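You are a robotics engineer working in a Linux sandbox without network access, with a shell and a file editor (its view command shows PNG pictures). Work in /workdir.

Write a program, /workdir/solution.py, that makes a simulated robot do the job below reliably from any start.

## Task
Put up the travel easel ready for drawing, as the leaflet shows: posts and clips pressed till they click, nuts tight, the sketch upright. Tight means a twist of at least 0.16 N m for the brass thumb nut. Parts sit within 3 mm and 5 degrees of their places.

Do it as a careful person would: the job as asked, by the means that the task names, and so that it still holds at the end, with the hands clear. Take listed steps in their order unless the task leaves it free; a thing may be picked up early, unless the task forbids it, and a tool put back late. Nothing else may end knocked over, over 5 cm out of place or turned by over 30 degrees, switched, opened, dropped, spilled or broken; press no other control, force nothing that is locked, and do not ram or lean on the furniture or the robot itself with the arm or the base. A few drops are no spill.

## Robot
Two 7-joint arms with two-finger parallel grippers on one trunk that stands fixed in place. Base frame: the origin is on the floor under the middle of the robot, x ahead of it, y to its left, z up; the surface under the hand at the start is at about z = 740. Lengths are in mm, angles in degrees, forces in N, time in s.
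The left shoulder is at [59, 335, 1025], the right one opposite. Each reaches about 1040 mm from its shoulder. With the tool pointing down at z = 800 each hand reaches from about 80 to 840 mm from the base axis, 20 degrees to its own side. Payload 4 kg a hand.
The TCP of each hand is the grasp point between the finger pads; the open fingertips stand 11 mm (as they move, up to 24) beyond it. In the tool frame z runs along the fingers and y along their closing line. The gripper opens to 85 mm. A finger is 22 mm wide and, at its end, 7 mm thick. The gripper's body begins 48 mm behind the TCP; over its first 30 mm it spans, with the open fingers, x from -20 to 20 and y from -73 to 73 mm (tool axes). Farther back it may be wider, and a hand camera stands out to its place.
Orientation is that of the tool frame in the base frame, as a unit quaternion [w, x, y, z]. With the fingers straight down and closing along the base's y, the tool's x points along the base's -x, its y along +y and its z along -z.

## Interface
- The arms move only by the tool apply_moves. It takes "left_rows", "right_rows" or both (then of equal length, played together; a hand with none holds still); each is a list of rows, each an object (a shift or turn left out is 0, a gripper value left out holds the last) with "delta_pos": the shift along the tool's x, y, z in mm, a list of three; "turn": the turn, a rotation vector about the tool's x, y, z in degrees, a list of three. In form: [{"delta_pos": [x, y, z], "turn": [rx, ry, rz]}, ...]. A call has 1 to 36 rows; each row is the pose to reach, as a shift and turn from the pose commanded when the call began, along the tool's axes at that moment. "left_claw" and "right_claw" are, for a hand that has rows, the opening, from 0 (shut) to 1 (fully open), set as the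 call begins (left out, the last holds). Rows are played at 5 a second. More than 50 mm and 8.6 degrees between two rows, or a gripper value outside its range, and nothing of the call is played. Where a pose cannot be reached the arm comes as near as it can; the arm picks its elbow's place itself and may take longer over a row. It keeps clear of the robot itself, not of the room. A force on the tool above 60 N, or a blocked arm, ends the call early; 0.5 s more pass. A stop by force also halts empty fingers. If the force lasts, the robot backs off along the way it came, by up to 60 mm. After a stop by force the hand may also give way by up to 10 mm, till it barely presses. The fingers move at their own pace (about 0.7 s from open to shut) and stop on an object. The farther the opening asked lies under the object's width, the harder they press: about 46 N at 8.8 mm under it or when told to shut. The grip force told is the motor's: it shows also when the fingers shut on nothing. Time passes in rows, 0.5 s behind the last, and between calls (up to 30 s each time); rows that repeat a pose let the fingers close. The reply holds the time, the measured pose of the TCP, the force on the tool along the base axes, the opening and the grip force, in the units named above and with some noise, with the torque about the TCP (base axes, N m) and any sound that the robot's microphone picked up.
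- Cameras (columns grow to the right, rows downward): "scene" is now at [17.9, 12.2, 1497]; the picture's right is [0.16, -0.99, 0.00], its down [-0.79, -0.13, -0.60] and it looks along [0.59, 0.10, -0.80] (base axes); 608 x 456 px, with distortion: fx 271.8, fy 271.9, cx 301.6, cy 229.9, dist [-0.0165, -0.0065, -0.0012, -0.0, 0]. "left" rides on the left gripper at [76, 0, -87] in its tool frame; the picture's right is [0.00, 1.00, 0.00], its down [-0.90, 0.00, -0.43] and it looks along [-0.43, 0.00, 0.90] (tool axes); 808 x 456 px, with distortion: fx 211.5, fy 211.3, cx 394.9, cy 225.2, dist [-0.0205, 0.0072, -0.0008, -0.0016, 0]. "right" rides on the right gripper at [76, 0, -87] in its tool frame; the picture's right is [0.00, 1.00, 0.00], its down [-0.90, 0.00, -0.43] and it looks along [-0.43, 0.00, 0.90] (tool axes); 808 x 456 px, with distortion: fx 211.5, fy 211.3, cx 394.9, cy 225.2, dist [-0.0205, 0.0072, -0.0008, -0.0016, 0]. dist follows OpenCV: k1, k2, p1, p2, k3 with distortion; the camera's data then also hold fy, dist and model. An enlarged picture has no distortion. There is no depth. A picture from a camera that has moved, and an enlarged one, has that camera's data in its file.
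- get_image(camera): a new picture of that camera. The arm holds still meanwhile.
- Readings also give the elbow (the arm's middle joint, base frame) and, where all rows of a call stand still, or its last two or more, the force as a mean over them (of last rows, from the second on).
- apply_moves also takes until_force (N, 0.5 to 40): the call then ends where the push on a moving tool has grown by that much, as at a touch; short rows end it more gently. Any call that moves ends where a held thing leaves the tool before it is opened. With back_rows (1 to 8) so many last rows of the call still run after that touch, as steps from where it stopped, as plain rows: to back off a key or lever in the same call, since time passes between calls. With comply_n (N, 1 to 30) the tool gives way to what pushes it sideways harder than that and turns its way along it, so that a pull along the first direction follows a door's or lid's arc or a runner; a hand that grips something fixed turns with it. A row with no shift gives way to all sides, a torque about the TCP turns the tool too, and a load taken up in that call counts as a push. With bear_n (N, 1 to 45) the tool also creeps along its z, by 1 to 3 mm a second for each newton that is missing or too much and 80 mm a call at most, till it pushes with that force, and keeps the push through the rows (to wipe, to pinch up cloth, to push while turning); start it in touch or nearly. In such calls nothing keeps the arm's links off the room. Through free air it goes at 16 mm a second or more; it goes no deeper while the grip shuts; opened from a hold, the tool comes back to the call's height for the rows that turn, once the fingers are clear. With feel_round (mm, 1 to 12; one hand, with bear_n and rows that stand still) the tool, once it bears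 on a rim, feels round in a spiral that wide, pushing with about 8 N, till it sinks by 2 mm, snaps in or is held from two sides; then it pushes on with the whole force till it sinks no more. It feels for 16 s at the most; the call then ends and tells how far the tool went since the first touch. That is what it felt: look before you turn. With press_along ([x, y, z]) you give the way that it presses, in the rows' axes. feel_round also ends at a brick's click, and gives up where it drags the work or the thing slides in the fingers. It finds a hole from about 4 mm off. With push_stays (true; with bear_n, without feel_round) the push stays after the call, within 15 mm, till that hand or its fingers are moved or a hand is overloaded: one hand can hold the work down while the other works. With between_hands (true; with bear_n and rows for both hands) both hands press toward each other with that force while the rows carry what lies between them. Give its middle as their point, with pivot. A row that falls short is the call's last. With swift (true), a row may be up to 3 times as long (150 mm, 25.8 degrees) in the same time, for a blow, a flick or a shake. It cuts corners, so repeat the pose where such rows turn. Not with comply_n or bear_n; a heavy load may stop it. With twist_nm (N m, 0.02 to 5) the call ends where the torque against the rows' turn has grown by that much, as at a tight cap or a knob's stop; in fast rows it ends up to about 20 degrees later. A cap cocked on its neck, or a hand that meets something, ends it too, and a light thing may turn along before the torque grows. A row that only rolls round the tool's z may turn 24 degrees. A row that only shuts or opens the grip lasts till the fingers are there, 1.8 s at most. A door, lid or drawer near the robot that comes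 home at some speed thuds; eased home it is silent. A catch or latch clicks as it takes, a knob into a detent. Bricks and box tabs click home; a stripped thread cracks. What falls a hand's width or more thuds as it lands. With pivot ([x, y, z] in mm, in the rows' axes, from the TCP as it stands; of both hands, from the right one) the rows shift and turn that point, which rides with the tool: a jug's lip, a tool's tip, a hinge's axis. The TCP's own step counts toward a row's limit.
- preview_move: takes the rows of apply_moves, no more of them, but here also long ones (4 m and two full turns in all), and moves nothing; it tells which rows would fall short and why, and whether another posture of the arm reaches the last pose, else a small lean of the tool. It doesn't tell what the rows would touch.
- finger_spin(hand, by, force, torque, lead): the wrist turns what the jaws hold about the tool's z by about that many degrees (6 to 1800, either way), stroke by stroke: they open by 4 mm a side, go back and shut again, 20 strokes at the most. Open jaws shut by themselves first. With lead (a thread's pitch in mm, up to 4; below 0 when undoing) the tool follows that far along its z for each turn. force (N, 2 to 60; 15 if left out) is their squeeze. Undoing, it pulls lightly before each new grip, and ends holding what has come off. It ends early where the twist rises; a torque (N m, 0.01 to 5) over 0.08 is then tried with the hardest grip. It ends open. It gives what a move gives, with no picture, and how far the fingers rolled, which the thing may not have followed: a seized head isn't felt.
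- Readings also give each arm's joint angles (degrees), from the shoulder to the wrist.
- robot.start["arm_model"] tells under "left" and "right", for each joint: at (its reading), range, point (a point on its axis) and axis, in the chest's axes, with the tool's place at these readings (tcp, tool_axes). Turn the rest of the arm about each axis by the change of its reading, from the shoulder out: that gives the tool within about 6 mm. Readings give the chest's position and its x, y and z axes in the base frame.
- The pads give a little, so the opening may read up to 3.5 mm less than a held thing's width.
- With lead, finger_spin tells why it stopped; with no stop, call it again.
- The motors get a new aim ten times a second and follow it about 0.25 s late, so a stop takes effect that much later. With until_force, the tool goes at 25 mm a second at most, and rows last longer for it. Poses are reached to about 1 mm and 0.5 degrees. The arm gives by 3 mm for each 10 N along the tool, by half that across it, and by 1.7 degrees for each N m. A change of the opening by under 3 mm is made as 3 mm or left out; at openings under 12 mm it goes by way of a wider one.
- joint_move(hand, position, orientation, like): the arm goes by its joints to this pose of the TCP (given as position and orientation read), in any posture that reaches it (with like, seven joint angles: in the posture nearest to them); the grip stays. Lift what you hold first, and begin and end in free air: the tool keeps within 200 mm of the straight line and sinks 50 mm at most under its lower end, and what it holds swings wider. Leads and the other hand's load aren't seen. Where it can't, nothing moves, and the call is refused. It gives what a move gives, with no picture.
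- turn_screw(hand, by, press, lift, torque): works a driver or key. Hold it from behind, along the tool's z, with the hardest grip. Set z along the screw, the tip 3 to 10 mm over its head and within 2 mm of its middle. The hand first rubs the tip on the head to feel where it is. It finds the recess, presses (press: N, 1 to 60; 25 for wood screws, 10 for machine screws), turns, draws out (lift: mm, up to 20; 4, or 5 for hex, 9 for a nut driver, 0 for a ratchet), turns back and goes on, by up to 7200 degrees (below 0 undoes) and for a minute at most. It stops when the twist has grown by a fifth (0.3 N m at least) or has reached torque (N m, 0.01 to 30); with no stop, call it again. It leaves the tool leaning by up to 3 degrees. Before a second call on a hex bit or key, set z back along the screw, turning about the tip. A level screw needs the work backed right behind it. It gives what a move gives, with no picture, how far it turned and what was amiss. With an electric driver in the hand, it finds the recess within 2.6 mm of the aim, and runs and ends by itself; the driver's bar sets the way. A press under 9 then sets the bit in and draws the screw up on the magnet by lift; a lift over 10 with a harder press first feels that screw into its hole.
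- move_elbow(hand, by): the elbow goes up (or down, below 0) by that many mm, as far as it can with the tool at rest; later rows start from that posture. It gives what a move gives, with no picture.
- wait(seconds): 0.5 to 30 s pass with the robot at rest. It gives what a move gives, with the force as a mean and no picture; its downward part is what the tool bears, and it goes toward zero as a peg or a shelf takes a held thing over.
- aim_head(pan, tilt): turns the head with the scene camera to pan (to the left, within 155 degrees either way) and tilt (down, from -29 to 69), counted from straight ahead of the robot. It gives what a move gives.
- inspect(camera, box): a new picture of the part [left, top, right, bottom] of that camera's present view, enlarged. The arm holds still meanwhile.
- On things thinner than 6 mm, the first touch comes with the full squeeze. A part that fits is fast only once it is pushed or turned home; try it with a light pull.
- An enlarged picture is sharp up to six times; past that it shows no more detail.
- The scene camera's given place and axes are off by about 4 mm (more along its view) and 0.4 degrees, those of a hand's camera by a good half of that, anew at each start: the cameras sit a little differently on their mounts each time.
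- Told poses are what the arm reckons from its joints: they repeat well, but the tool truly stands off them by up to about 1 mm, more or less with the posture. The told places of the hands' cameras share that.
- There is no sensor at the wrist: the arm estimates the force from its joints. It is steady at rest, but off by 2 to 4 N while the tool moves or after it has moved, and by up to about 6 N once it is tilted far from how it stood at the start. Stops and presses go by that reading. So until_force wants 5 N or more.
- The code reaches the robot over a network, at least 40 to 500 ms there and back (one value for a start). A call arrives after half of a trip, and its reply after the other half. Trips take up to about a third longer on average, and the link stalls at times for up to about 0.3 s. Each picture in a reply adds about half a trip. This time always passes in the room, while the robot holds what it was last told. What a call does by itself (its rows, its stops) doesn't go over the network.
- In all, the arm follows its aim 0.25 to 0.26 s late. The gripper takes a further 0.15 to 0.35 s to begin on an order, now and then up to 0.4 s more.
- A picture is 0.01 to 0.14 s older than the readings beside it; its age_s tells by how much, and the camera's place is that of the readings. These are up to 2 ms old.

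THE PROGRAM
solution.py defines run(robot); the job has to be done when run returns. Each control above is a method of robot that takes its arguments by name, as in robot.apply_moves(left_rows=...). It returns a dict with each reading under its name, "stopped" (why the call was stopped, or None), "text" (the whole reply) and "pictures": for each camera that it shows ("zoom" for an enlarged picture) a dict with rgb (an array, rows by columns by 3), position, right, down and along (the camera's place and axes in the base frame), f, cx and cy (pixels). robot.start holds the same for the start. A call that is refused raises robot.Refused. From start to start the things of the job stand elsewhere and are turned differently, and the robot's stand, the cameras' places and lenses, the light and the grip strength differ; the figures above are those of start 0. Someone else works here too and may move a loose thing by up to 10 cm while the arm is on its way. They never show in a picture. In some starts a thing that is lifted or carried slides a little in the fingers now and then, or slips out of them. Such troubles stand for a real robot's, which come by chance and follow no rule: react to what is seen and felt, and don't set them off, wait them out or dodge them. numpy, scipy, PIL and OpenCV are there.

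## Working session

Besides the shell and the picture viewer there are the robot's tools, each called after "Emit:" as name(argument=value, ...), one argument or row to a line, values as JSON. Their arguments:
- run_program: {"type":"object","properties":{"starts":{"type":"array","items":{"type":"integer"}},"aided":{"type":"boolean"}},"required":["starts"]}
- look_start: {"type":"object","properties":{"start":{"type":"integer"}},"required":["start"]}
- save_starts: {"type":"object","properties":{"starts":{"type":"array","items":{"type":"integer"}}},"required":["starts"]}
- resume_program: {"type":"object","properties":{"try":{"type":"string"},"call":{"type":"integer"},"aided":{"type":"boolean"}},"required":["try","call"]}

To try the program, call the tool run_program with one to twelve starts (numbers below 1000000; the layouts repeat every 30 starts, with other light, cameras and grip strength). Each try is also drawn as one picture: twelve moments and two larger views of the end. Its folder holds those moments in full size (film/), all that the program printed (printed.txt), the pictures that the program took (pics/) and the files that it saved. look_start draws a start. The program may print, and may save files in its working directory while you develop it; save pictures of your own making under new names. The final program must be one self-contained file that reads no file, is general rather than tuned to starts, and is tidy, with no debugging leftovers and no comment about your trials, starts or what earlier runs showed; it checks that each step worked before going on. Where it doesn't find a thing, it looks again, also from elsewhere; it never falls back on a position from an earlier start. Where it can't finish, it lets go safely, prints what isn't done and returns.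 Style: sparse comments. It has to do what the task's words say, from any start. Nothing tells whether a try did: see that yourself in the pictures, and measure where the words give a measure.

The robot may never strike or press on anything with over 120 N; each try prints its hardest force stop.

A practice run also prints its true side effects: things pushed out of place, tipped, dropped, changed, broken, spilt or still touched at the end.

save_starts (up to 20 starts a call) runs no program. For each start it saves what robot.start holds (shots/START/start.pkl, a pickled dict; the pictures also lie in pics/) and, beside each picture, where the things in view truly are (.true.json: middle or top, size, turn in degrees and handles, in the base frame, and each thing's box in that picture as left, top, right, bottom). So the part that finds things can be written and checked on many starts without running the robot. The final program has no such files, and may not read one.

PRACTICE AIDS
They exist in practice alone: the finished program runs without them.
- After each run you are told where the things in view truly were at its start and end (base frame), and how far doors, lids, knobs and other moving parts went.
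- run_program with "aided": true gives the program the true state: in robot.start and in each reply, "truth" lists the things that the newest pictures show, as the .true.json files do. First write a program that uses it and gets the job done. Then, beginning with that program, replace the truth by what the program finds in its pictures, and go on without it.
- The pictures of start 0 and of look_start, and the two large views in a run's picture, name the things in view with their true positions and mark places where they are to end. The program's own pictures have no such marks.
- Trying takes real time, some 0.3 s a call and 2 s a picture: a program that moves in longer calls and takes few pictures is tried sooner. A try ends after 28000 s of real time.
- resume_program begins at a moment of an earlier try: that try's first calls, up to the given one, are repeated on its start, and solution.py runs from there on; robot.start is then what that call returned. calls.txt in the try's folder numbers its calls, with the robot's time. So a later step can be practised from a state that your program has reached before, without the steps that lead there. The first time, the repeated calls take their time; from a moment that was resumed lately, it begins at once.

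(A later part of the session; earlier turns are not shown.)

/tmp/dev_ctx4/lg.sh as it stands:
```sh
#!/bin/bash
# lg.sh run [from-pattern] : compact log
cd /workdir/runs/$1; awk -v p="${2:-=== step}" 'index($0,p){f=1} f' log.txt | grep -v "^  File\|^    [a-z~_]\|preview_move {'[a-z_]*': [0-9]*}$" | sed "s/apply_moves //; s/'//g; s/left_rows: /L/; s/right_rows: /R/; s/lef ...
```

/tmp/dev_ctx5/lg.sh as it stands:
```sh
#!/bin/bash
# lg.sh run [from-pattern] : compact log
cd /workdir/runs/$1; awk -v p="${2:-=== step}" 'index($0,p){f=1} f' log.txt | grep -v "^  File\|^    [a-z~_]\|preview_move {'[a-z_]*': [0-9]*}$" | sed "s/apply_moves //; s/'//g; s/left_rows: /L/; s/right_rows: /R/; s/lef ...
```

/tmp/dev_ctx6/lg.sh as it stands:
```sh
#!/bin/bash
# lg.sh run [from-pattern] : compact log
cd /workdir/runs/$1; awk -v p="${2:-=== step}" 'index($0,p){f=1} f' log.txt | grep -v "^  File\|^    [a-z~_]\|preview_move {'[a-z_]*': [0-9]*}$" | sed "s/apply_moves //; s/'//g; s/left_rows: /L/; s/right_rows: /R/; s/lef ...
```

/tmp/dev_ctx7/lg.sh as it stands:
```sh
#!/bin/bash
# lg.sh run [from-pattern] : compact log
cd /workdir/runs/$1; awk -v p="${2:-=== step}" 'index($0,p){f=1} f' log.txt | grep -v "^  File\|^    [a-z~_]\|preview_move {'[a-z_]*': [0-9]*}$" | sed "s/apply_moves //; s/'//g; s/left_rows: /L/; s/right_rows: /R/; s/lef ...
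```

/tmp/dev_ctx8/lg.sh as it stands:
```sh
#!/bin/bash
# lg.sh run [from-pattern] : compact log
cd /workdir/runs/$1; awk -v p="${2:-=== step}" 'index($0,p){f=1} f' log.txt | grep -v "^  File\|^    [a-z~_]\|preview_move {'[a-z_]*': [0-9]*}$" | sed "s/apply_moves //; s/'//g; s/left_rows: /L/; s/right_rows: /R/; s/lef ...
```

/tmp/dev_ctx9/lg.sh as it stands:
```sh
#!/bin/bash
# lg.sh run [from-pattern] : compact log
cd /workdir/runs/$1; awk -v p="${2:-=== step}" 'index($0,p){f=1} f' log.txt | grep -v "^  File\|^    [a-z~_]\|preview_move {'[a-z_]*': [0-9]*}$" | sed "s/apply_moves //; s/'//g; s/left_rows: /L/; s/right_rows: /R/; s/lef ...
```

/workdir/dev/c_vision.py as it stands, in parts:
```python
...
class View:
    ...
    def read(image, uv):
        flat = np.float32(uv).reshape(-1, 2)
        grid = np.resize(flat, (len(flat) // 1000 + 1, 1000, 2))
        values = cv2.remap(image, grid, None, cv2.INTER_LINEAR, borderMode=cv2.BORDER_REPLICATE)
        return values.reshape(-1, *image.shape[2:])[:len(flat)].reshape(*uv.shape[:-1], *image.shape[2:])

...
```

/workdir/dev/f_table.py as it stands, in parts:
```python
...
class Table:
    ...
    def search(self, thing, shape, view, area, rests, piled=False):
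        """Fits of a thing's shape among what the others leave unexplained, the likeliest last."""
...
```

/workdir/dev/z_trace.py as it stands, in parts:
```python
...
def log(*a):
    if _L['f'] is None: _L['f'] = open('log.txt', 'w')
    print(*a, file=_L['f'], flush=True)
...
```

```bash
cd /workdir/dev; cat dry.py
```

```text
"""dry.py run_dir... : kinematic dry run of the job from a saved state0 (perfect vision, min-norm IK)."""
import sys, time, pickle, numpy as np
exec(open('/workdir/dev/tools.py').read())
AM=pickle.load(open('/workdir/shots/0/start.pkl','rb'))['arm_model']
class Arm:
    def __init__(s,n):
        m=AM[n]; s.at,s.ax,s.pt,s.rg=(np.array(m[k],float) for k in ('at','axis','point','range'))
        s.T0=np.eye(4); s.T0[:3,:3]=np.array(m['tool_axes']).T; s.T0[:3,3]=m['tcp']; s.T0=frame(s.T0[:3,3],s.T0[:3,1],s.T0[:3,2]); s.q=s.at.copy(); s.w=85.
    def fk(s,q):
        R=Rotation.from_rotvec(unit(s.ax)*(q-s.at)[:,None],degrees=True).as_matrix(); M=shift(z=1024.6); A=[];P=[]
        for r,a,p in zip(R,s.ax,s.pt):
            A.append(M[:3,:3]@a); P.append(carry(M,p)); S=np.eye(4); S[:3,:3]=r; S[:3,3]=p-r@p; M=M@S
        T=M@s.T0; A=np.array(A); return T,np.vstack([np.cross(A,T[:3,3]-np.array(P)).T/400,A.T])
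    def ik(s,q,G,n=12):
        for _ in range(n):
            T,J=s.fk(q); e=np.r_[(G-T)[:3,3]/400,np.radians(rotvec(G@inv(T)))]
            if np.abs(e).max()<5e-4: break
            free=np.ones(7)
            for _ in range(2):
                Jf=J*free; d=np.degrees(Jf.T@np.linalg.solve(Jf@Jf.T+1e-4*np.eye(6),e)); d*=min(1,10/np.abs(d).max())
                bad=(q+d<s.rg[:,0])|(q+d>s.rg[:,1])
                if not bad.any(): break
                free[bad]=0
            q=np.clip(q+d,*s.rg.T)
        return q,max(apart(s.fk(q)[0],G))
    def play(s,rows):
        T=s.fk(s.q)[0]; q=s.q; worst=0; Q=[]
        for r in rows:
            q,e=s.ik(q,T@pose(r['delta_pos'],r['turn'])); worst=max(worst,e); Q.append(q)
        return q,worst,np.array(Q)
class Fake:
    class Refused(Exception): pass
    def __init__(s): s.arms={n:Arm(n) for n in ('left','right')}; s.n=0; s.ext=np.zeros(7); s.minj2=99; s.jm=0; s.short=0
    def reply(s,text='',stopped=None):
        r={'text':text,'stopped':stopped,'chest position':[0,0,1024.6]}
        for n,a in s.arms.items():
            T=a.fk(a.q)[0]; x,y,z,w=Rotation.from_matrix(T[:3,:3]).as_quat()
            r.update({n+'_position':T[:3,3],n+'_orientation':[w,x,y,z],n+'_width':a.w,n+'_wrist_force':[0,0,0],n+'_joint angles':a.q})
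        return r
    def preview_move(s,**k):
        (n,rows),=k.items(); e=s.arms[n[:-5]].play(rows)[1]; s.short+=e>3
        return {'text':'short' if e>3 else ''}
    def apply_moves(s,**k):
        s.n+=1; n='left' if 'left_rows' in k else 'right'; a=s.arms[n]; rows=k[n+'_rows']
        assert 1<=len(rows)<=36,len(rows)
        P=[np.eye(4)]+[pose(r['delta_pos'],r['turn']) for r in rows]
        for A,B in zip(P,P[1:]): d,t=apart(A,B); assert d<50 and t<8.6,(d,t)
        a.q,e,Q=a.play(rows); s.ext=np.maximum(s.ext,np.abs(Q).max(0)); s.minj2=min(s.minj2,Q[:,1].min())
        if n+'_claw' in k:
            w=85*k[n+'_claw']; a.w=s.between if w<s.between<a.w+1 else w
        return s.reply('heard: snap' if k.get('bear_n',0)>20 else '')
    between=-1
    def finger_spin(s,**k): s.arms[k['hand']].w=34; return s.reply('rose to the torque','twist')
    def aim_head(s,**k): return s.reply()
    def joint_move(s,hand,position,orientation,like):
        w,x,y,z=orientation; a=s.arms[hand]; s.jm+=1
        a.q=a.ik(np.array(like,float),pose(position,Rotation.from_quat([x,y,z,w]).as_rotvec(degrees=True)),60)[0]; return s.reply()
class Fit:
    def __init__(s,shape,T,*a,**k): s.pose,s.good,s.support,s.score,s.evidence=T,True,1,1,1
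def best_fit(kind,shape,T,*a,**k): return Fit(shape,T)
Table.search=lambda *a:[]
class V: place=shift(0,0,1500)
Hand.look=lambda s,p:V
Worker.survey=lambda s:(s.park(),_fl(s.table,V))
def _fl(s,v,*a):
    for t in s.things:
        if t.pose is None and t.last is not None: t.pose=t.last
Table.find_lost=_fl
_take=Worker.take
def take(s,hand,thing,planned,grip,width):
    s.rig.robot.between=width; s.legs+=1
    try: return _take(s,hand,thing,planned,grip,width)
    finally: s.rig.robot.between=-1
Worker.take=take
_plan=Plan.__init__
def plan(s,*a,**k): _plan(s,*a,**k); PL.append(s)
Plan.__init__=plan
def dry(state,name,first=0,verbose=False,edit=None):
    global PL
    w=worker(state); f=Fake(); w.rig.robot=f; w.rig.catches=0; w.part=None; w.tried=None
    if edit: edit(w)
    for h in w.hands: h.untangle(h.home)
    f.jm=0; out=[]; t0=time.time()
    miss=[t.kind for t in w.table.things if t.pose is None]
    for seat in STEPS[first:]:
        w.legs=0; PL=[]; ok=w.put(seat)
        c=[p.cost for p in PL[:len([t for t in w.table.things if t.kind==seat.kind])+ok]]
        out.append(f"{min(c or [-1]):.0f}"+"'"*(w.legs-1)+('' if ok else 'X'))
        if verbose: print(seat.name,ok,w.legs,[h.reading('joint angles').round() for h in w.hands])
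        if not ok: break
    print(name,' '.join(out),'| j',f.ext.round().astype(int),'minJ2',round(f.minj2),'jm',f.jm,'short',f.short,f'{time.time()-t0:.0f}s',miss or '',flush=True)
if __name__=='__main__':
    for r in sys.argv[1:]: dry(pickle.load(open(f'/workdir/runs/{r}/state0.pkl','rb')),r)
```

```bash
cd /workdir/dev; sed -i 's/s.pose,s.good,s.support,s.score,s.evidence=T,True,1,1,1/s.pose,s.good,s.support,s.score,s.evidence,s.tint=T,True,1,1,1,1/' dry.py; timeout 300 python dry.py 025_start23 025_start26 2>&1 | tail -5
```

```text
the pencil: the pencil is not to be seen
the pencil: the pencil is not to be seen
the pencil: the pencil is not to be seen
the pencil: the pencil is not to be seen
025_start26 0 0 4 10'' 1 1 1 2 5' 2 2 0 1 4 4' 0 -1X | j [ 88  76  63 121  53 110 139] minJ2 13 jm 17 short 0 32s ['cradle', 'pencil']
```

Emit:
run_program(
  starts=[115,120,121,122,123,124,125,126],
)

```text
start 115: the program ran to its end; ended at 1419 s after 475 calls; force stops 0; side effects: none; picture: runs/028_start115/film.png
truly, at the start (base frame, mm): travel easel base middle [415.0, 103.0, 751.0], turned -88.0 degrees; easel cross rail middle [401.0, 342.0, 746.0], turned 5.0 degrees; sloping easel arm middle [241.0, -169.0, 762.0], turned -16.0 degrees; sloping easel arm middle [399.0, -146.0, 762.0], turned -91.0 degrees; easel ledge middle [376.0, 424.0, 752.0], turned 1.0 degrees; notched plywood board middle [405.0, 559.0, 824.0], turned -4.0 degrees; spiral drawing pad middle [400.0, 505.0, 820.0], turned -4.0 degrees; green drafting pencil middle [270.0, 149.0, 756.0], turned -92.0 degrees; blue gum eraser middle [664.0, -60.0, 753.0], turned -99.0 degrees; sealed sepia bottle middle [484.0, -304.0, 776.0], turned 89.0 degrees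; short easel post middle [522.0, -92.0, 750.0], turned 24.0 degrees; short easel post middle [579.0, -192.0, 750.0], turned -112.0 degrees; tall easel post middle [384.0, -224.0, 804.0], turned 6.0 degrees; tall easel post middle [432.0, -218.0, 804.0], turned -84.0 degrees; brass thumb nut middle [220.0, 87.0, 746.0], turned 111.0 degrees; brass thumb nut middle [551.0, 48.0, 746.0], turned -162.0 degrees
truly, at the end (base frame, mm): travel easel base middle [415.0, 106.0, 751.0], turned -86.0 degrees; easel cross rail middle [480.0, 145.0, 798.0], turned -86.0 degrees; sloping easel arm middle [392.0, -34.0, 833.0], turned -133.0 degrees; sloping easel arm middle [389.0, 209.0, 838.0], turned -120.0 degrees; easel ledge middle [337.0, 132.0, 820.0], turned -87.0 degrees; notched plywood board middle [405.0, 559.0, 824.0], turned -4.0 degrees; spiral drawing pad middle [400.0, 505.0, 820.0], turned -4.0 degrees; green drafting pencil middle [270.0, 149.0, 756.0], turned -92.0 degrees; blue gum eraser middle [664.0, -60.0, 753.0], turned -99.0 degrees; sealed sepia bottle middle [484.0, -304.0, 776.0], turned 89.0 degrees; short easel post middle [337.0, 252.0, 774.0], turned -86.0 degrees; short easel post middle [352.0, 22.0, 774.0], turned -86.0 degrees; tall easel post middle [473.0, 261.0, 806.0], turned -87.0 degrees; tall easel post middle [487.0, 31.0, 806.0], turned -86.0 degrees; brass thumb nut middle [327.0, 246.0, 832.0], turned -84.0 degrees; brass thumb nut middle [340.0, 16.0, 831.0], turned 115.0 degrees
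the left nut: the easel is not where it was
the left nut: it is not in its place
the left nut: it is not in its place
the left nut: it is not in its place
the right nut: it is not in its place
the right nut: it is not in its place
the right nut: it is not in its place
the right nut: it is not in its place
the right nut: the easel is not where it was
the right nut: it is not in its place
the right nut: it is not in its place
the right nut: it is not in its place
Not done: the right nut, the board, the pad, the left clip, the right clip, the eraser, the bottle, the pencil.
on easel: 9, calls 475, real 1642 s

start 120: the program ran to its end; ended at 809 s after 358 calls; force stops 0; side effects: none; picture: runs/028_start120/film.png
truly, at the start (base frame, mm): travel easel base middle [603.0, 119.0, 751.0], turned -97.0 degrees; easel cross rail middle [567.0, 327.0, 746.0], turned -1.0 degrees; sloping easel arm middle [392.0, -270.0, 762.0], turned 171.0 degrees; sloping easel arm middle [564.0, -154.0, 762.0], turned -91.0 degrees; easel ledge middle [553.0, 392.0, 752.0], turned 3.0 degrees; notched plywood board middle [518.0, 534.0, 824.0], turned -6.0 degrees; spiral drawing pad middle [512.0, 480.0, 820.0], turned -6.0 degrees; green drafting pencil middle [439.0, 185.0, 756.0], turned -84.0 degrees; blue gum eraser middle [706.0, -315.0, 753.0], turned -159.0 degrees; sealed sepia bottle middle [494.0, -360.0, 776.0], turned 12.0 degrees; short easel post middle [507.0, -276.0, 750.0], turned 178.0 degrees; short easel post middle [437.0, 12.0, 750.0], turned 104.0 degrees; tall easel post middle [556.0, -215.0, 804.0], turned 0.0 degrees; tall easel post middle [604.0, -215.0, 804.0], turned -90.0 degrees; brass thumb nut middle [430.0,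 -136.0, 746.0], turned 179.0 degrees; brass thumb nut middle [450.0, -60.0, 746.0], turned -145.0 degrees
truly, at the end (base frame, mm): travel easel base middle [604.0, 114.0, 751.0], turned -96.0 degrees; easel cross rail middle [675.0, 142.0, 798.0], turned 83.0 degrees; sloping easel arm middle [599.0, 225.0, 840.0], turned -127.0 degrees; sloping easel arm middle [588.0, 35.0, 846.0], turned -94.0 degrees; easel ledge middle [533.0, 156.0, 821.0], turned -96.0 degrees; notched plywood board middle [518.0, 534.0, 824.0], turned -6.0 degrees; spiral drawing pad middle [512.0, 480.0, 820.0], turned -6.0 degrees; green drafting pencil middle [439.0, 185.0, 756.0], turned -84.0 degrees; blue gum eraser middle [706.0, -315.0, 753.0], turned -159.0 degrees; sealed sepia bottle middle [494.0, -360.0, 776.0], turned 12.0 degrees; short easel post middle [554.0, 272.0, 774.0], turned -96.0 degrees; short easel post middle [528.0, 44.0, 774.0], turned -96.0 degrees; tall easel post middle [689.0, 257.0, 806.0], turned -96.0 degrees; tall easel post middle [663.0, 28.0, 806.0], turned -96.0 degrees; brass thumb nut middle [430.0, -136.0, 746.0], turned 179.0 degrees; brass thumb nut middle [542.0, 270.0, 832.0], turned 85.0 degrees
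the left nut: the easel is not where it was
the left nut: the easel is not where it was
the left nut: the easel is not where it was
the left nut: the easel is not where it was
the left nut: the easel is not where it was
the left nut: the easel is not where it was
the left nut: the easel is not where it was
the left nut: the easel is not where it was
Not done: the left nut, the right nut, the board, the pad, the left clip, the right clip, the eraser, the bottle, the pencil.
on easel: 8, calls 358, real 962 s

start 121: the program ran to its end; ended at 1065 s after 352 calls; force stops 0; side effects: ez clip0 on the floor; ez clip1 is still touched; picture: runs/028_start121/film.png
truly, at the start (base frame, mm): travel easel base middle [650.0, 108.0, 751.0], turned -83.0 degrees; easel cross rail middle [629.0, 322.0, 746.0], turned 0.0 degrees; sloping easel arm middle [654.0, -96.0, 762.0], turned -91.0 degrees; sloping easel arm middle [615.0, -353.0, 762.0], turned -157.0 degrees; easel ledge middle [714.0, 400.0, 752.0], turned -5.0 degrees; notched plywood board middle [597.0, 537.0, 824.0], turned -8.0 degrees; spiral drawing pad middle [588.0, 484.0, 820.0], turned -8.0 degrees; green drafting pencil middle [495.0, 162.0, 756.0], turned -104.0 degrees; blue gum eraser middle [441.0, -288.0, 753.0], turned -151.0 degrees; sealed sepia bottle middle [448.0, -159.0, 776.0], turned -24.0 degrees; short easel post middle [428.0, -8.0, 750.0], turned -45.0 degrees; short easel post middle [504.0, -298.0, 750.0], turned -118.0 degrees; tall easel post middle [608.0, -179.0, 804.0], turned -14.0 degrees; tall easel post middle [655.0, -191.0, 804.0], turned -104.0 degrees; brass thumb nut middle [497.0, -69.0, 746.0], turned -153.0 degrees; brass thumb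 nut middle [426.0, -84.0, 746.0], turned -165.0 degrees
truly, at the end (base frame, mm): travel easel base middle [657.0, 108.0, 751.0], turned -83.0 degrees; easel cross rail middle [720.0, 152.0, 798.0], turned 97.0 degrees; sloping easel arm middle [660.0, 28.0, 845.0], turned -83.0 degrees; sloping easel arm middle [630.0, 264.0, 845.0], turned -78.0 degrees; easel ledge middle [578.0, 134.0, 820.0], turned -83.0 degrees; notched plywood board middle [673.0, 146.0, 850.0], turned -83.0 degrees; spiral drawing pad middle [665.0, 144.0, 859.0], turned -83.0 degrees; green drafting pencil middle [495.0, 162.0, 756.0], turned -104.0 degrees; blue gum eraser middle [441.0, -288.0, 753.0], turned -151.0 degrees; sealed sepia bottle middle [448.0, -159.0, 776.0], turned -24.0 degrees; short easel post middle [571.0, 249.0, 774.0], turned -83.0 degrees; short easel post middle [600.0, 21.0, 774.0], turned -83.0 degrees; tall easel post middle [706.0, 266.0, 806.0], turned -83.0 degrees; tall easel post middle [735.0, 38.0, 806.0], turned -83.0 degrees; brass thumb nut middle [560.0, 248.0, 832.0], turned 111.0 degrees; brass thumb nut middle [589.0, 20.0, 832.0], turned 122.0 degrees
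the left clip: the clip slipped out
the left clip: joint_move was refused: it found no way there; nothing moved
the left clip: joint_move was refused: it found no way there; nothing moved
the left clip: joint_move was refused: it found no way there; nothing moved
the left clip: joint_move was refused: it found no way there; nothing moved
the left clip: joint_move was refused: it found no way there; nothing moved
the left clip: joint_move was refused: it found no way there; nothing moved
the left clip: joint_move was refused: it found no way there; nothing moved
Not done: the left clip, the right clip, the eraser, the bottle, the pencil.
on easel: 12, calls 343, real 1452 s

start 122: the program ran to its end; ended at 1315 s after 484 calls; force stops 0; side effects: none; picture: runs/028_start122/film.png
truly, at the start (base frame, mm): travel easel base middle [562.0, -50.0, 751.0], turned -90.0 degrees; easel cross rail middle [575.0, 169.0, 746.0], turned -3.0 degrees; sloping easel arm middle [800.0, -401.0, 762.0], turned -168.0 degrees; sloping easel arm middle [506.0, -272.0, 762.0], turned 88.0 degrees; easel ledge middle [584.0, 240.0, 752.0], turned 2.0 degrees; notched plywood board middle [593.0, 368.0, 824.0], turned 7.0 degrees; spiral drawing pad middle [598.0, 315.0, 820.0], turned 7.0 degrees; green drafting pencil middle [437.0, -5.0, 756.0], turned -89.0 degrees; blue gum eraser middle [388.0, -38.0, 753.0], turned 99.0 degrees; sealed sepia bottle middle [530.0, -461.0, 776.0], turned 164.0 degrees; short easel post middle [426.0, -390.0, 750.0], turned 6.0 degrees; short easel post middle [699.0, -167.0, 750.0], turned 67.0 degrees; tall easel post middle [548.0, -370.0, 804.0], turned -1.0 degrees; tall easel post middle [596.0, -370.0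, 804.0], turned -91.0 degrees; brass thumb nut middle [730.0, -248.0, 746.0], turned -50.0 degrees; brass thumb nut middle [415.0, -483.0, 746.0], turned -32.0 degrees
truly, at the end (base frame, mm): travel easel base middle [561.0, -53.0, 751.0], turned -90.0 degrees; easel cross rail middle [629.0, -18.0, 798.0], turned 90.0 degrees; sloping easel arm middle [554.0, -132.0, 845.0], turned -91.0 degrees; sloping easel arm middle [555.0, 98.0, 845.0], turned -90.0 degrees; easel ledge middle [487.0, -17.0, 820.0], turned -90.0 degrees; notched plywood board middle [582.0, -19.0, 850.0], turned -90.0 degrees; spiral drawing pad middle [573.0, -18.0, 859.0], turned -90.0 degrees; green drafting pencil middle [472.0, -17.0, 824.0], turned -90.0 degrees; blue gum eraser middle [545.0, -195.0, 763.0], turned 0.0 degrees; sealed sepia bottle middle [494.0, -194.0, 784.0], turned 114.0 degrees; short easel post middle [493.0, -132.0, 774.0], turned -91.0 degrees; short easel post middle [494.0, 98.0, 774.0], turned -90.0 degrees; tall easel post middle [630.0, 97.0, 806.0], turned -90.0 degrees; tall easel post middle [629.0, -133.0, 806.0], turned -91.0 degrees; brass thumb nut middle [482.0, -132.0, 832.0], turned -74.0 degrees; brass thumb nut middle [484.0, 98.0, 832.0], turned -98.0 degrees
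the rail: the rail did not come between the fingers
The easel is ready.
on easel: 17, calls 484, real 1625 s

start 123: the program ran to its end; ended at 1523 s after 554 calls; force stops 1, the hardest at 60 N; side effects: none; picture: runs/028_start123/film.png
truly, at the start (base frame, mm): travel easel base middle [563.0, 67.0, 751.0], turned -88.0 degrees; easel cross rail middle [584.0, 269.0, 746.0], turned 1.0 degrees; sloping easel arm middle [379.0, 116.0, 762.0], turned 1.0 degrees; sloping easel arm middle [595.0, -212.0, 762.0], turned -90.0 degrees; easel ledge middle [589.0, 361.0, 752.0], turned -11.0 degrees; notched plywood board middle [681.0, 506.0, 824.0], turned -2.0 degrees; spiral drawing pad middle [678.0, 452.0, 820.0], turned -2.0 degrees; green drafting pencil middle [434.0, 35.0, 756.0], turned -93.0 degrees; blue gum eraser middle [431.0, -117.0, 753.0], turned 64.0 degrees; sealed sepia bottle middle [715.0, -10.0, 776.0], turned -14.0 degrees; short easel post middle [707.0, -333.0, 750.0], turned -4.0 degrees; short easel post middle [651.0, -410.0, 750.0], turned -69.0 degrees; tall easel post middle [521.0, -262.0, 804.0], turned 0.0 degrees; tall easel post middle [569.0, -262.0, 804.0], turned -90.0 degrees; brass thumb nut middle [383.0, -271.0, 746.0], turned 165.0 degrees; brass thumb nut middle [621.0, -164.0, 746.0], turned 117.0 degrees
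truly, at the end (base frame, mm): travel easel base middle [566.0, 71.0, 751.0], turned -87.0 degrees; easel cross rail middle [632.0, 111.0, 798.0], turned -86.0 degrees; sloping easel arm middle [550.0, 221.0, 845.0], turned -87.0 degrees; sloping easel arm middle [564.0, -8.0, 845.0], turned -87.0 degrees; easel ledge middle [489.0, 103.0, 820.0], turned -87.0 degrees; notched plywood board middle [584.0, 109.0, 853.0], turned -87.0 degrees; spiral drawing pad middle [572.0, 111.0, 864.0], turned -89.0 degrees; green drafting pencil middle [474.0, 108.0, 824.0], turned -87.0 degrees; blue gum eraser middle [560.0, -71.0, 763.0], turned 3.0 degrees; sealed sepia bottle middle [508.0, -74.0, 784.0], turned 4.0 degrees; short easel post middle [503.0, -12.0, 774.0], turned -86.0 degrees; short easel post middle [489.0, 218.0, 774.0], turned -86.0 degrees; tall easel post middle [625.0, 226.0, 806.0], turned -87.0 degrees; tall easel post middle [639.0, -4.0, 806.0], turned -87.0 degrees; brass thumb nut middle [493.0, -12.0, 832.0], turned 67.0 degrees; brass thumb nut middle [479.0, 217.0, 832.0], turned 103.0 degrees
the left clip: the clip did not come between the fingers
the pencil: the easel is not where it was
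the pencil: the easel is not where it was
The easel is ready.
on easel: 17, calls 554, real 1803 s

start 124: the program ran to its end; ended at 1845 s after 689 calls; force stops 0; side effects: none; picture: runs/028_start124/film.png
truly, at the start (base frame, mm): travel easel base middle [421.0, -29.0, 751.0], turned -93.0 degrees; easel cross rail middle [361.0, 178.0, 746.0], turned -2.0 degrees; sloping easel arm middle [402.0, -245.0, 762.0], turned -81.0 degrees; sloping easel arm middle [428.0, -302.0, 762.0], turned -90.0 degrees; easel ledge middle [412.0, 246.0, 752.0], turned -3.0 degrees; notched plywood board middle [455.0, 390.0, 824.0], turned 18.0 degrees; spiral drawing pad middle [471.0, 338.0, 820.0], turned 18.0 degrees; green drafting pencil middle [269.0, 52.0, 756.0], turned -100.0 degrees; blue gum eraser middle [254.0, -240.0, 753.0], turned 159.0 degrees; sealed sepia bottle middle [267.0, -308.0, 776.0], turned -114.0 degrees; short easel post middle [592.0, -248.0, 750.0], turned -51.0 degrees; short easel post middle [518.0, -486.0, 750.0], turned 122.0 degrees; tall easel post middle [393.0, -364.0, 804.0], turned 2.0 degrees; tall easel post middle [440.0, -362.0, 804.0], turned -88.0 degrees; brass thumb nut middle [237.0, -121.0, 746.0], turned 118.0 degrees; brass thumb nut middle [341.0, -487.0, 746.0], turned 147.0 degrees
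truly, at the end (base frame, mm): travel easel base middle [421.0, -39.0, 751.0], turned -87.0 degrees; easel cross rail middle [486.0, 1.0, 798.0], turned -87.0 degrees; sloping easel arm middle [406.0, 111.0, 845.0], turned -87.0 degrees; sloping easel arm middle [418.0, -135.0, 844.0], turned -98.0 degrees; easel ledge middle [345.0, -7.0, 820.0], turned -87.0 degrees; notched plywood board middle [440.0, -4.0, 850.0], turned -87.0 degrees; spiral drawing pad middle [489.0, 247.0, 748.0], turned 17.0 degrees; green drafting pencil middle [269.0, 52.0, 756.0], turned -100.0 degrees; blue gum eraser middle [254.0, -240.0, 753.0], turned 159.0 degrees; sealed sepia bottle middle [267.0, -308.0, 776.0], turned -114.0 degrees; short easel post middle [345.0, 108.0, 774.0], turned -87.0 degrees; short easel post middle [357.0, -122.0, 774.0], turned -87.0 degrees; tall easel post middle [493.0, -114.0, 806.0], turned -87.0 degrees; tall easel post middle [481.0, 116.0, 806.0], turned -87.0 degrees; brass thumb nut middle [347.0, -123.0, 832.0], turned 44.0 degrees; brass thumb nut middle [335.0, 107.0, 832.0], turned -151.0 degrees
the left arm: the arm slipped out
the right nut: the easel is not where it was
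the pad: the pad slipped out
the pad: the pad is not to be seen
the pad: the pad is not to be seen
the pad: the pad is not to be seen
the pad: the pad is not to be seen
the pad: the pad is not to be seen
the pad: the pad is not to be seen
the pad: the pad is not to be seen
Not done: the pad, the left clip, the right clip, the eraser, the bottle, the pencil.
on easel: 11, calls 689, real 2030 s

start 125: the program ran to its end; ended at 1605 s after 624 calls; force stops 0; side effects: none; picture: runs/028_start125/film.png
truly, at the start (base frame, mm): travel easel base middle [461.0, 125.0, 751.0], turned -90.0 degrees; easel cross rail middle [435.0, 341.0, 746.0], turned 4.0 degrees; sloping easel arm middle [425.0, -347.0, 762.0], turned 102.0 degrees; sloping easel arm middle [464.0, -161.0, 762.0], turned -91.0 degrees; easel ledge middle [528.0, 433.0, 752.0], turned 7.0 degrees; notched plywood board middle [420.0, 573.0, 824.0], turned 7.0 degrees; spiral drawing pad middle [425.0, 519.0, 820.0], turned 7.0 degrees; green drafting pencil middle [331.0, 168.0, 756.0], turned -93.0 degrees; blue gum eraser middle [344.0, -129.0, 753.0], turned 88.0 degrees; sealed sepia bottle middle [622.0, 134.0, 776.0], turned 129.0 degrees; short easel post middle [274.0, 56.0, 750.0], turned 113.0 degrees; short easel post middle [531.0, -93.0, 750.0], turned -90.0 degrees; tall easel post middle [499.0, -211.0, 804.0], turned -1.0 degrees; tall easel post middle [547.0, -212.0, 804.0], turned -91.0 degrees; brass thumb nut middle [635.0, -140.0, 746.0], turned -81.0 degrees; brass thumb nut middle [476.0, -268.0, 746.0], turned 95.0 degrees
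truly, at the end (base frame, mm): travel easel base middle [460.0, 117.0, 751.0], turned -88.0 degrees; easel cross rail middle [527.0, 155.0, 798.0], turned -88.0 degrees; sloping easel arm middle [448.0, 267.0, 849.0], turned -87.0 degrees; sloping easel arm middle [453.0, 7.0, 839.0], turned -110.0 degrees; easel ledge middle [384.0, 149.0, 825.0], turned -88.0 degrees; notched plywood board middle [481.0, 147.0, 850.0], turned -88.0 degrees; spiral drawing pad middle [473.0, 148.0, 859.0], turned -88.0 degrees; green drafting pencil middle [370.0, 142.0, 828.0], turned -88.0 degrees; blue gum eraser middle [449.0, -24.0, 763.0], turned 2.0 degrees; sealed sepia bottle middle [398.0, -26.0, 784.0], turned 82.0 degrees; short easel post middle [388.0, 266.0, 774.0], turned -88.0 degrees; short easel post middle [394.0, 36.0, 774.0], turned -88.0 degrees; tall easel post middle [524.0, 270.0, 806.0], turned -89.0 degrees; tall easel post middle [530.0, 40.0, 806.0], turned -88.0 degrees; brass thumb nut middle [376.0, 264.0, 840.0], turned 138.0 degrees; brass thumb nut middle [385.0, 32.0, 833.0], turned -102.0 degrees
the right clip: it is not in its place
the pencil: the easel is not where it was
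the pencil: the easel is not where it was
The easel is ready.
on easel: 17, calls 624, real 2080 s

start 126: the program ran to its end; ended at 1374 s after 493 calls; force stops 0; side effects: none; picture: runs/028_start126/film.png
truly, at the start (base frame, mm): travel easel base middle [472.0, 44.0, 751.0], turned -96.0 degrees; easel cross rail middle [465.0, 262.0, 746.0], turned -2.0 degrees; sloping easel arm middle [381.0, -469.0, 762.0], turned -76.0 degrees; sloping easel arm middle [512.0, -179.0, 762.0], turned -92.0 degrees; easel ledge middle [469.0, 332.0, 752.0], turned 0.0 degrees; notched plywood board middle [429.0, 473.0, 824.0], turned 14.0 degrees; spiral drawing pad middle [441.0, 420.0, 820.0], turned 14.0 degrees; green drafting pencil middle [300.0, 80.0, 756.0], turned -96.0 degrees; blue gum eraser middle [314.0, -248.0, 753.0], turned 88.0 degrees; sealed sepia bottle middle [680.0, -232.0, 776.0], turned -153.0 degrees; short easel post middle [608.0, -368.0, 750.0], turned -101.0 degrees; short easel post middle [624.0, -92.0, 750.0], turned -137.0 degrees; tall easel post middle [461.0, -270.0, 804.0], turned -5.0 degrees; tall easel post middle [509.0, -275.0, 804.0], turned -95.0 degrees; brass thumb nut middle [331.0, -57.0, 746.0], turned -127.0 degrees; brass thumb nut middle [261.0, -57.0, 746.0], turned 59.0 degrees
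truly, at the end (base frame, mm): travel easel base middle [468.0, 42.0, 751.0], turned -97.0 degrees; easel cross rail middle [540.0, 69.0, 798.0], turned -97.0 degrees; sloping easel arm middle [452.0, -36.0, 845.0], turned -97.0 degrees; sloping easel arm middle [479.0, 193.0, 845.0], turned -97.0 degrees; easel ledge middle [398.0, 87.0, 820.0], turned -97.0 degrees; notched plywood board middle [493.0, 74.0, 850.0], turned -97.0 degrees; spiral drawing pad middle [484.0, 75.0, 859.0], turned -97.0 degrees; green drafting pencil middle [383.0, 85.0, 824.0], turned -97.0 degrees; blue gum eraser middle [436.0, -96.0, 763.0], turned 173.0 degrees; sealed sepia bottle middle [386.0, -90.0, 784.0], turned -63.0 degrees; short easel post middle [391.0, -29.0, 774.0], turned -96.0 degrees; short easel post middle [419.0, 200.0, 774.0], turned -97.0 degrees; tall easel post middle [554.0, 184.0, 806.0], turned -97.0 degrees; tall easel post middle [526.0, -45.0, 806.0], turned -97.0 degrees; brass thumb nut middle [409.0, 201.0, 832.0], turned -165.0 degrees; brass thumb nut middle [381.0, -27.0, 832.0], turned -74.0 degrees
the left clip: the clip did not come between the fingers
The easel is ready.
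on easel: 17, calls 493, real 1704 s
```

```bash
cd /workdir/dev; bash lg.sh 028_start120 "=== step 5" 200 | grep -v "^> \(measure\|let_go\|put\|attempt\)" | sed 's/ j\[[-0-9,]*\]//' | head -120
```

```text
=== step 5 the left arm call 142 real 380
   plan arm at [ 392. -269.  762.] up [  0   0 100] cost 0.9 0.3s [(0, 1, L, 0, 0.3, 0.6)]
   plan arm at [ 563. -155.  762.] up [  0   0 100] cost 1.5 0.4s [(0, 1, L, 0, 0.9, 0.6)]
> take left arm   
   #144 {L21, claw: 1.0} t279 p[442.4,-184.7,903.6] F[0.5,1.1,0.9] w85.2 g0.0
   #145 {L8, claw: 1.0} t282 p[392.3,-266.4,836.5] F[2.4,0.7,0.2] w85.2 g0.1
   #147 {L5, claw: 0.35} t283 p[392.5,-267.1,798.6] F[1.8,0.7,1.4] w30.4 g0.2
   #148 {L13, until_force: 9} t287 p[392.4,-267.5,766.4] F[0.3,0.2,2.4] w30.4 g0.0
     feel left -0.1
   #149 {L1, claw: 0.0} t288 p[392.5,-267.5,766.4] F[0.5,0.9,2.3] w20.0 g36.1
   #150 {L5} t290 p[391.8,-267.7,801.6] F[0.4,0.7,0.3] w20.0 g35.9
     fits 0.98/0.94 0.91/0.88
     took True [-0.1 -0.3 26.4] r[-127.1 -127.    -0.8]
> insert left the left arm
   #152 {L21} t294 p[598.5,271.3,872.1] F[0.3,0.3,0.1] w20.0 g35.2
   #153 {L2} t295 p[599.5,271.6,869.1] F[0.5,-0.6,3.0] w20.0 g36.0
> aim left the left arm
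     fits 0.95/0.94
     held [ 0.1 -0.2 26.5] r[-127.1 -127.    -0.7]
     fits 0.78/0.99 0.77/0.97 0.71/0.97 0.71/0.98 0.78/0.99 0.78/0.96
     easel [606.6 154.7 740. ] r[ -0.    0.  -96.6]
   #155 {L2} t297 p[602.8,271.0,860.6] F[-0.8,-0.3,1.4] w20.0 g35.7
   #156 {L12, until_force: 8} t300 p[609.2,270.7,847.5] F[0.4,1.3,6.0] w20.0 g35.7
     feel left 1.7
   #157 {L1, claw: 0.35} t302 p[609.1,270.7,847.3] F[0.6,1.5,2.2] w30.4 g0.1
   #158 {L6} t304 p[579.7,274.8,908.9] F[-0.6,0.0,1.3] w30.4 g0.0
> check the left arm left
     fits 0.82/0.96 0.82/0.96 0.52/0.98 0.62/0.97 0.81/0.96 0.86/0.96
     easel [606.5 155.  739.9] r[ -0.    0.  -96.6]
     fits 0.82/0.96 0.82/0.96 0.52/0.98 0.62/0.97 0.81/0.96 0.86/0.96 1.00/0.93
     check the left arm off 0.5 [-0.1  0.4 -0.2 -0.4  0.2 -0.2] 1.0 0.93
=== step 6 the right arm call 159 real 408
   plan arm at [ 563. -155.  762.] up [  0   0 100] cost 0.2 0.2s [(0, 1, R, 0, 0.0, 0.2)]
> take right arm   
> send_home left
   #161 {L12, claw: 1.0} t308 p[399.2,568.7,1030.6] F[1.3,-0.2,1.2] w85.2 g0.0
   #163 {R15, claw: 1.0} t311 p[559.9,-155.2,835.6] F[1.2,-0.1,-1.0] w85.2 g0.0
   #165 {R5, claw: 0.35} t313 p[560.3,-155.1,798.4] F[1.1,0.5,-0.2] w30.0 g0.1
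   #166 {R13, until_force: 9} t316 p[560.7,-154.1,766.8] F[0.7,1.5,-0.5] w30.0 g0.1
     feel left 0.3
   #167 {R1, claw: 0.0} t318 p[560.6,-154.1,767.0] F[-0.3,1.3,-0.3] w20.0 g35.3
   #168 {R5} t319 p[560.9,-153.8,801.9] F[0.3,0.7,-0.2] w20.0 g35.7
     fits 0.98/0.89 0.89/0.88 0.89/0.88 0.57/0.86 0.55/0.85 0.89/0.88 0.59/0.85
     took True [-0.4  0.  27. ] r[127.  127.5   0. ]
> insert right the right arm
   #170 {R11} t322 p[572.4,43.1,869.4] F[0.0,1.0,-0.2] w20.0 g36.1
> aim right the right arm
     fits 0.98/0.97
     held [-0.6 -0.1 27.2] r[-127.1 -127.4    0. ]
     fits 0.80/0.95 0.79/0.95 0.61/0.94 0.57/0.93 0.80/0.95 0.48/0.95
     easel [607.1 154.5 739.8] r[ -0.   -0.1 -96.6]
   #172 {R2} t324 p[577.0,42.7,861.4] F[-0.2,-0.4,0.0] w20.0 g35.8
   #173 {R12, until_force: 8} t327 p[582.8,41.5,848.5] F[-1.6,-2.1,3.5] w20.0 g36.0
     feel left 2.0
   #174 {R1, claw: 0.35} t328 p[582.8,41.5,848.6] F[1.4,-0.1,-0.1] w30.4 g0.0
   #175 {R6} t330 p[554.4,45.1,910.1] F[0.7,0.1,-0.7] w30.4 g0.1
> check the right arm right
     fits 0.83/0.95 0.84/0.95 0.63/0.92 0.56/0.91 0.84/0.95 0.43/0.90
     easel [607.  154.1 739.8] r[ -0.   -0.  -96.7]
     fits 0.83/0.95 0.84/0.95 0.63/0.92 0.56/0.91 0.84/0.95 0.43/0.90 0.99/0.91
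     check the right arm off 0.2 [-0.1 -0.2 -0.4 -0.1  0.2 -0.1] 0.99 0.91
=== step 7 the ledge call 176 real 432
   plan ledge at [553. 393. 753.] up [  0   0 100] cost 2.1 0.3s [(0, 1, L, 15, 0.9, 1.1)]
> take left ledge   
> send_home right
   #178 {R19, claw: 1.0} t336 p[400.3,-570.7,1029.6] F[0.7,0.6,0.7] w85.2 g0.0
   #180 {L13, claw: 1.0} t339 p[648.8,398.7,833.2] F[0.4,1.0,-0.7] w85.2 g0.0
   #182 {L5, claw: 0.61} t341 p[636.9,396.6,797.3] F[1.7,0.4,0.2] w52.4 g0.1
   #183 {L13, until_force: 9} t345 p[629.4,395.1,765.4] F[0.9,0.9,-0.9] w52.4 g0.1
     feel left -0.2
   #184 {L1, claw: 0.0} t346 p[629.4,395.1,765.4] F[0.9,0.4,0.3] w42.0 g35.8
   #185 {L5} t348 p[629.2,394.7,800.2] F[0.5,2.1,-1.6] w42.0 g35.3
     fits 0.99/0.99 0.81/0.99 0.81/0.99 0.43/0.98 0.43/0.81 0.81/0.99 0.45/0.98
     took True [-68.1  -0.8  44.5] r[178.4  -0.2 -23.4]
> insert left the ledge
   #187 {L19} t353 p[500.1,89.6,871.4] F[0.3,0.5,-1.1] w42.0 g35.7
> aim left the ledge
     fits 0.99/0.99
     held [-67.4  -1.   44.4] r[178.4  -0.2 -23.1]
     fits 0.95/0.97
     easel [607.7 154.9 740.3] r[  0.   -0.  -96.9]
   #189 {L2} t354 p[505.7,89.7,862.8] F[0.6,0.5,-0.8] w42.0 g35.7
   #190 {L18, until_force: 8} t358 p[519.1,88.6,832.3] F[-1.1,-0.3,1.1] w42.0 g35.9 STOP stopped in row 18 (left hand): the force on the tool changed by as much as was asked; 
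     feel left 2.1
   #191 {L1, claw: 0.61} t360 p[519.2,88.6,832.3] F[0.1,-0.1,1.3] w52.4 g0.0
   #192 {L6} t361 p[488.6,73.7,893.7] F[-0.6,0.5,1.6] w52.4 g0.0
> check the ledge left
     fits 0.88/0.94 0.88/0.95 0.40/0.90 0.54/0.94 0.87/0.96 0.43/0.90
     easel [607.9 155.3 740.4] r[  0.1  -0.  -96.8]
     fits 0.88/0.94 0.88/0.95 0.40/0.90 0.54/0.94 0.87/0.96 0.43/0.90 0.98/0.99
     check the ledge off 1.4 [-0.5 -1.1  0.6  0.2  0.5  0.1] 0.98 0.99
=== step 8 the left nut call 193 real 461
   plan nut at [450. -61. 747.] up [  0   0 100] cost 1.1 0.7s [(0, 4, L, 0, 0.0, 1.1)]
   plan nut at [ 430. -138.  747.] up [  0   0 100] cost 1.1 1.0s [(0, 4, L, 0, 0.0, 1.1)]
> take left nut   
   #195 {L14, claw: 1.0} t366 p[450.5,-60.0,836.9] F[1.2,1.5,0.9] w85.2 g0.1
   #197 {L5, claw: 0.4} t368 p[449.4,-60.2,798.6] F[-0.8,2.3,2.4] w34.0 g0.0
   #198 {L13, until_force: 9} t372 p[449.6,-60.5,767.0] F[-0.3,1.3,1.0] w34.0 g0.0
     feel left 0.2
   #199 {L1, claw: 0.0} t373 p[449.7,-60.5,767.2] F[0.2,1.3,1.2] w24.0 g35.9
   #200 {L5} t374 p[449.7,-60.4,802.1] F[0.0,1.1,-0.7] w24.0 g35.8
     fits 0.94/0.88
     took True [-0.4  0.  27.2] r[ 127.3 -127.3   -0. ]
> insert left the left nut
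   #202 {L18} t379 p[523.9,280.8,872.2] F[1.1,0.5,3.3] w24.0 g35.6
> aim left the left nut
     fits 0.88/0.92 0.84/0.88 0.86/0.81 0.85/0.96 0.89/0.91 0.96/0.87
     held [ 0.4  0.  26.9] r[-127.2  127.3   -0.1]
     fits 0.73/0.98 0.72/0.97 0.46/0.88 0.62/0.92 0.81/0.98 0.45/0.89
     easel [606.1 155.1 740.3] r[  0.2  -0.2 -96.9]
   #204 {L2} t381 p[526.7,281.0,863.3] F[-1.0,1.4,1.4] w24.0 g35.9
   #205 {L9, until_force: 8} t382 p[529.4,280.9,859.5] F[0.1,-0.2,2.4] w24.0 g35.6 STOP stopped in row 5 (left hand): the force on the tool changed by as much as was asked; t
     feel left 6.3
   #206 {L6, bear_n: 10.76, press_along: [-0.0, 0.0, 1.0], feel_round: 4} t396 p[539.1,273.1,856.2] F[2.2,9.0,9.6] w24.0 g35.5 | the left tool went since the first touch: [9.
   #207 {L6, bear_n: 3.26, press_along: [0.01, -0.0, 1.0]} t397 p[537.2,271.1,856.4] F[2.6,5.4,4.7] w24.0 g35.8
   #208 finger_spin {hand: left, by: 1800, lead: 1, torque: 0.22} t458 p[534.8,271.4,855.8] F[0.7,-0.5,1.6] w35.6 g0.1 | fingers rolled: 860.0 / strokes: 6
   #209 finger_spin {hand: left, by: 1800, lead: 1, torque: 0.22} t532 p[533.8,271.1,853.3] F[1.1,1.0,0.8] w36.4 g0.0 | fingers rolled: 900.0 / strokes: 6
   #210 finger_spin {hand: left, by: 1800, lead: 1, torque: 0.22} t585 p[533.1,271.7,852.5] F[-1.2,1.0,1.0] w34.4 g0.1 STOP the twist at the wrist rose to the torque asked for
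   #211 {L1, claw: 0.52} t586 p[533.1,271.7,852.5] F[-1.1,1.0,1.1] w44.4 g0.0
   #212 {L6} t587 p[503.3,275.3,915.6] F[-1.2,0.6,0.3] w44.4 g0.0
```

View /workdir/runs/028_start120/film.png

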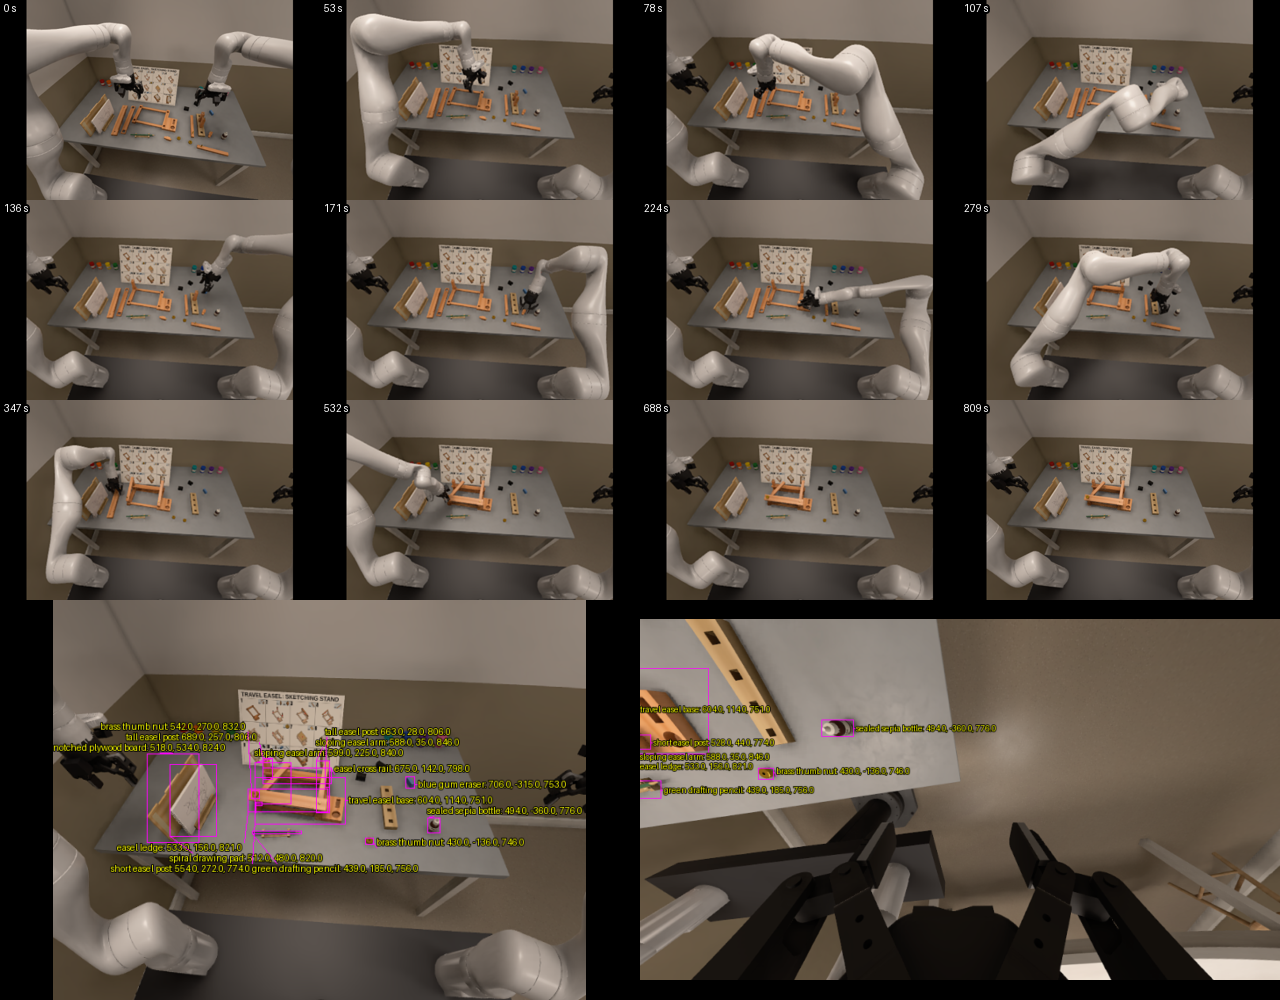

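```bash
cd /workdir/runs; cat > /tmp/n.py <<'E'
import re,glob,sys
for run in sorted(glob.glob('/workdir/runs/02[4-8]_*')):
    if '026' in run or '027' in run: continue
    L=open(run+'/log.txt').read().splitlines(); out=[]; on=False
    for l in L:
        if l.startswith('=== step'): on='nut' in l; out.append('|') if on else 0; ins=False
        if not on: continue
        if l.startswith('> insert') and 'the' in l: ins=True
        if l.startswith('> take'): ins=False
        if ins and 'feel left' in l: out.append('f'+l.split()[-1])
        m=re.search(r'first touch: (\[[^]]*\])',l)
        if m: out.append('R'+m[1].replace(' ',''))
        if 'finger_spin' in l: out.append('s'+('!' if 'STOP' in l else ''))
        if l.startswith('! attempt') or l.startswith('! check'): out.append('X')
        m=re.search(r'check the .* off (\S+)',l)
        if m: out.append('c'+m[1])
    print(run[14:],' '.join(out)[:230])
E
python /tmp/n.py; grep "#206 " 028_start120/log.txt | cut -c1-600
```

```text
024_start12 | f2.2 s s s! c1.1 | f2.4 s s s! c0.7
024_start13 | f3.1 s s s! c1.0 | f2.2 s s s! c0.7
024_start14 | f2.6 s s s! c1.0 | f2.8 s s s! c0.9
024_start16 | f2.4 s s s! c1.2 | f2.5 s s s! c0.6
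024_start17 | f6.1 R[7.7,2.2,-3.7] s s s! c1.1 | f2.5 s s s! c1.0
024_start20 | f2.3 s s s! c1.1 | f2.4 s s s! c0.8
024_start21 | f2.7 s s s! c1.1 | f3.1 s s s! c0.6
024_start48 | f6.3 R[8.4,-2.2,-3.6] s s s! c1.0 | cinf f5.9 R[5.3,-1.2,-7.7] s s s s! c2.9 f0.1 s s s s c3.4 c3.3 f0.3 s s s s c3.7 c2.0 f1.0 s s s s c3.5 c4.0 f0.4 s s s s c3.2 c3.8 f-0.0 s s s s c3.6 c2.1 f0.0 s s s s c3.2 c3.3 f-0.7 s s s 
025_start22 | f2.0 s s s! c0.9 | f2.5 s s s! c0.5
025_start23 | f2.5 s s s! c1.1 | f2.7 s s s! c1.0
025_start26 | f2.8 s s s! c0.4 | f2.1 s s s! c0.8
025_start28 | f5.7 R[10.5,-2.1,-0.5] s s s! c1.3 | f2.2 s s s! c0.9
025_start29 | f2.2 s s s! c1.1 | f2.5 s s s! c1.2
025_start37 | f2.9 s s s! c1.1 | f2.4 s s s! c1.0
025_start57 | f6.2 R[2.4,3.1,-1.2] s s s! c1.1 | f3.0 s s s! c0.8
025_start85 
028_start115 | f7.7 R[7.9,-6.1,-3.7] s s s! X X c3.3 f-0.7 s! c3.1 X c3.4 f0.3 s! c3.3 X c6.3 f0.7 s! c5.1 X c3.3 f-0.1 s! c2.5 | f8.3 R[6.3,-8.3,-6.4] s s s! c6.8 f0.2 s! c6.6 X c6.3 f0.5 s! c5.5 X c6.1 f0.2 s! c5.9 X c6.2 f0.1 s! c5.6 X X X 
028_start120 | f6.3 R[9.8,-7.8,-3.2] s s s! X X X X X X X X X X X X X X X X
028_start121 | f6.0 R[4.2,-1.7,-1.7] s s s! c1.4 | f10.7 R[5.5,-1.4,-5.5] s s! c1.0 f0.3 s! c1.0
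028_start122 | f6.9 R[10.6,-3.9,-3.1] s s s! c1.3 | f2.3 s s s! c0.7
028_start123 | f1.7 s s s! c1.2 | f9.1 R[6.4,-0.2,-4.7] s s s! c0.5 f0.0 s! c0.4
028_start124 | f6.7 R[11.7,-3.0,-3.0] s s s! c1.4 | f10.7 R[6.9,4.5,-2.7] f10.7 R[8.3,-6.8,-5.3] s s s! X X c0.5 f-0.4 s! c1.0
028_start125 | f2.5 s s s! c1.4 | f8.2 R[8.9,-0.1,-4.1] s s! c0.8 f-0.0 s s! c2.4
028_start126 | f6.7 R[9.1,-6.8,-3.7] s s s! c1.1 | f2.6 s s s! c0.6
   #206 apply_moves {'left_rows': 6, 'bear_n': 10.76, 'press_along': [-0.0, 0.0, 1.0], 'feel_round': 4} t396 p[539.1,273.1,856.2] F[2.2,9.0,9.6] w24.0 g35.5 j[-6,27,-17,121,51,11,40] | the left tool went since the first touch: [9.8, -7.8, -3.2]
```

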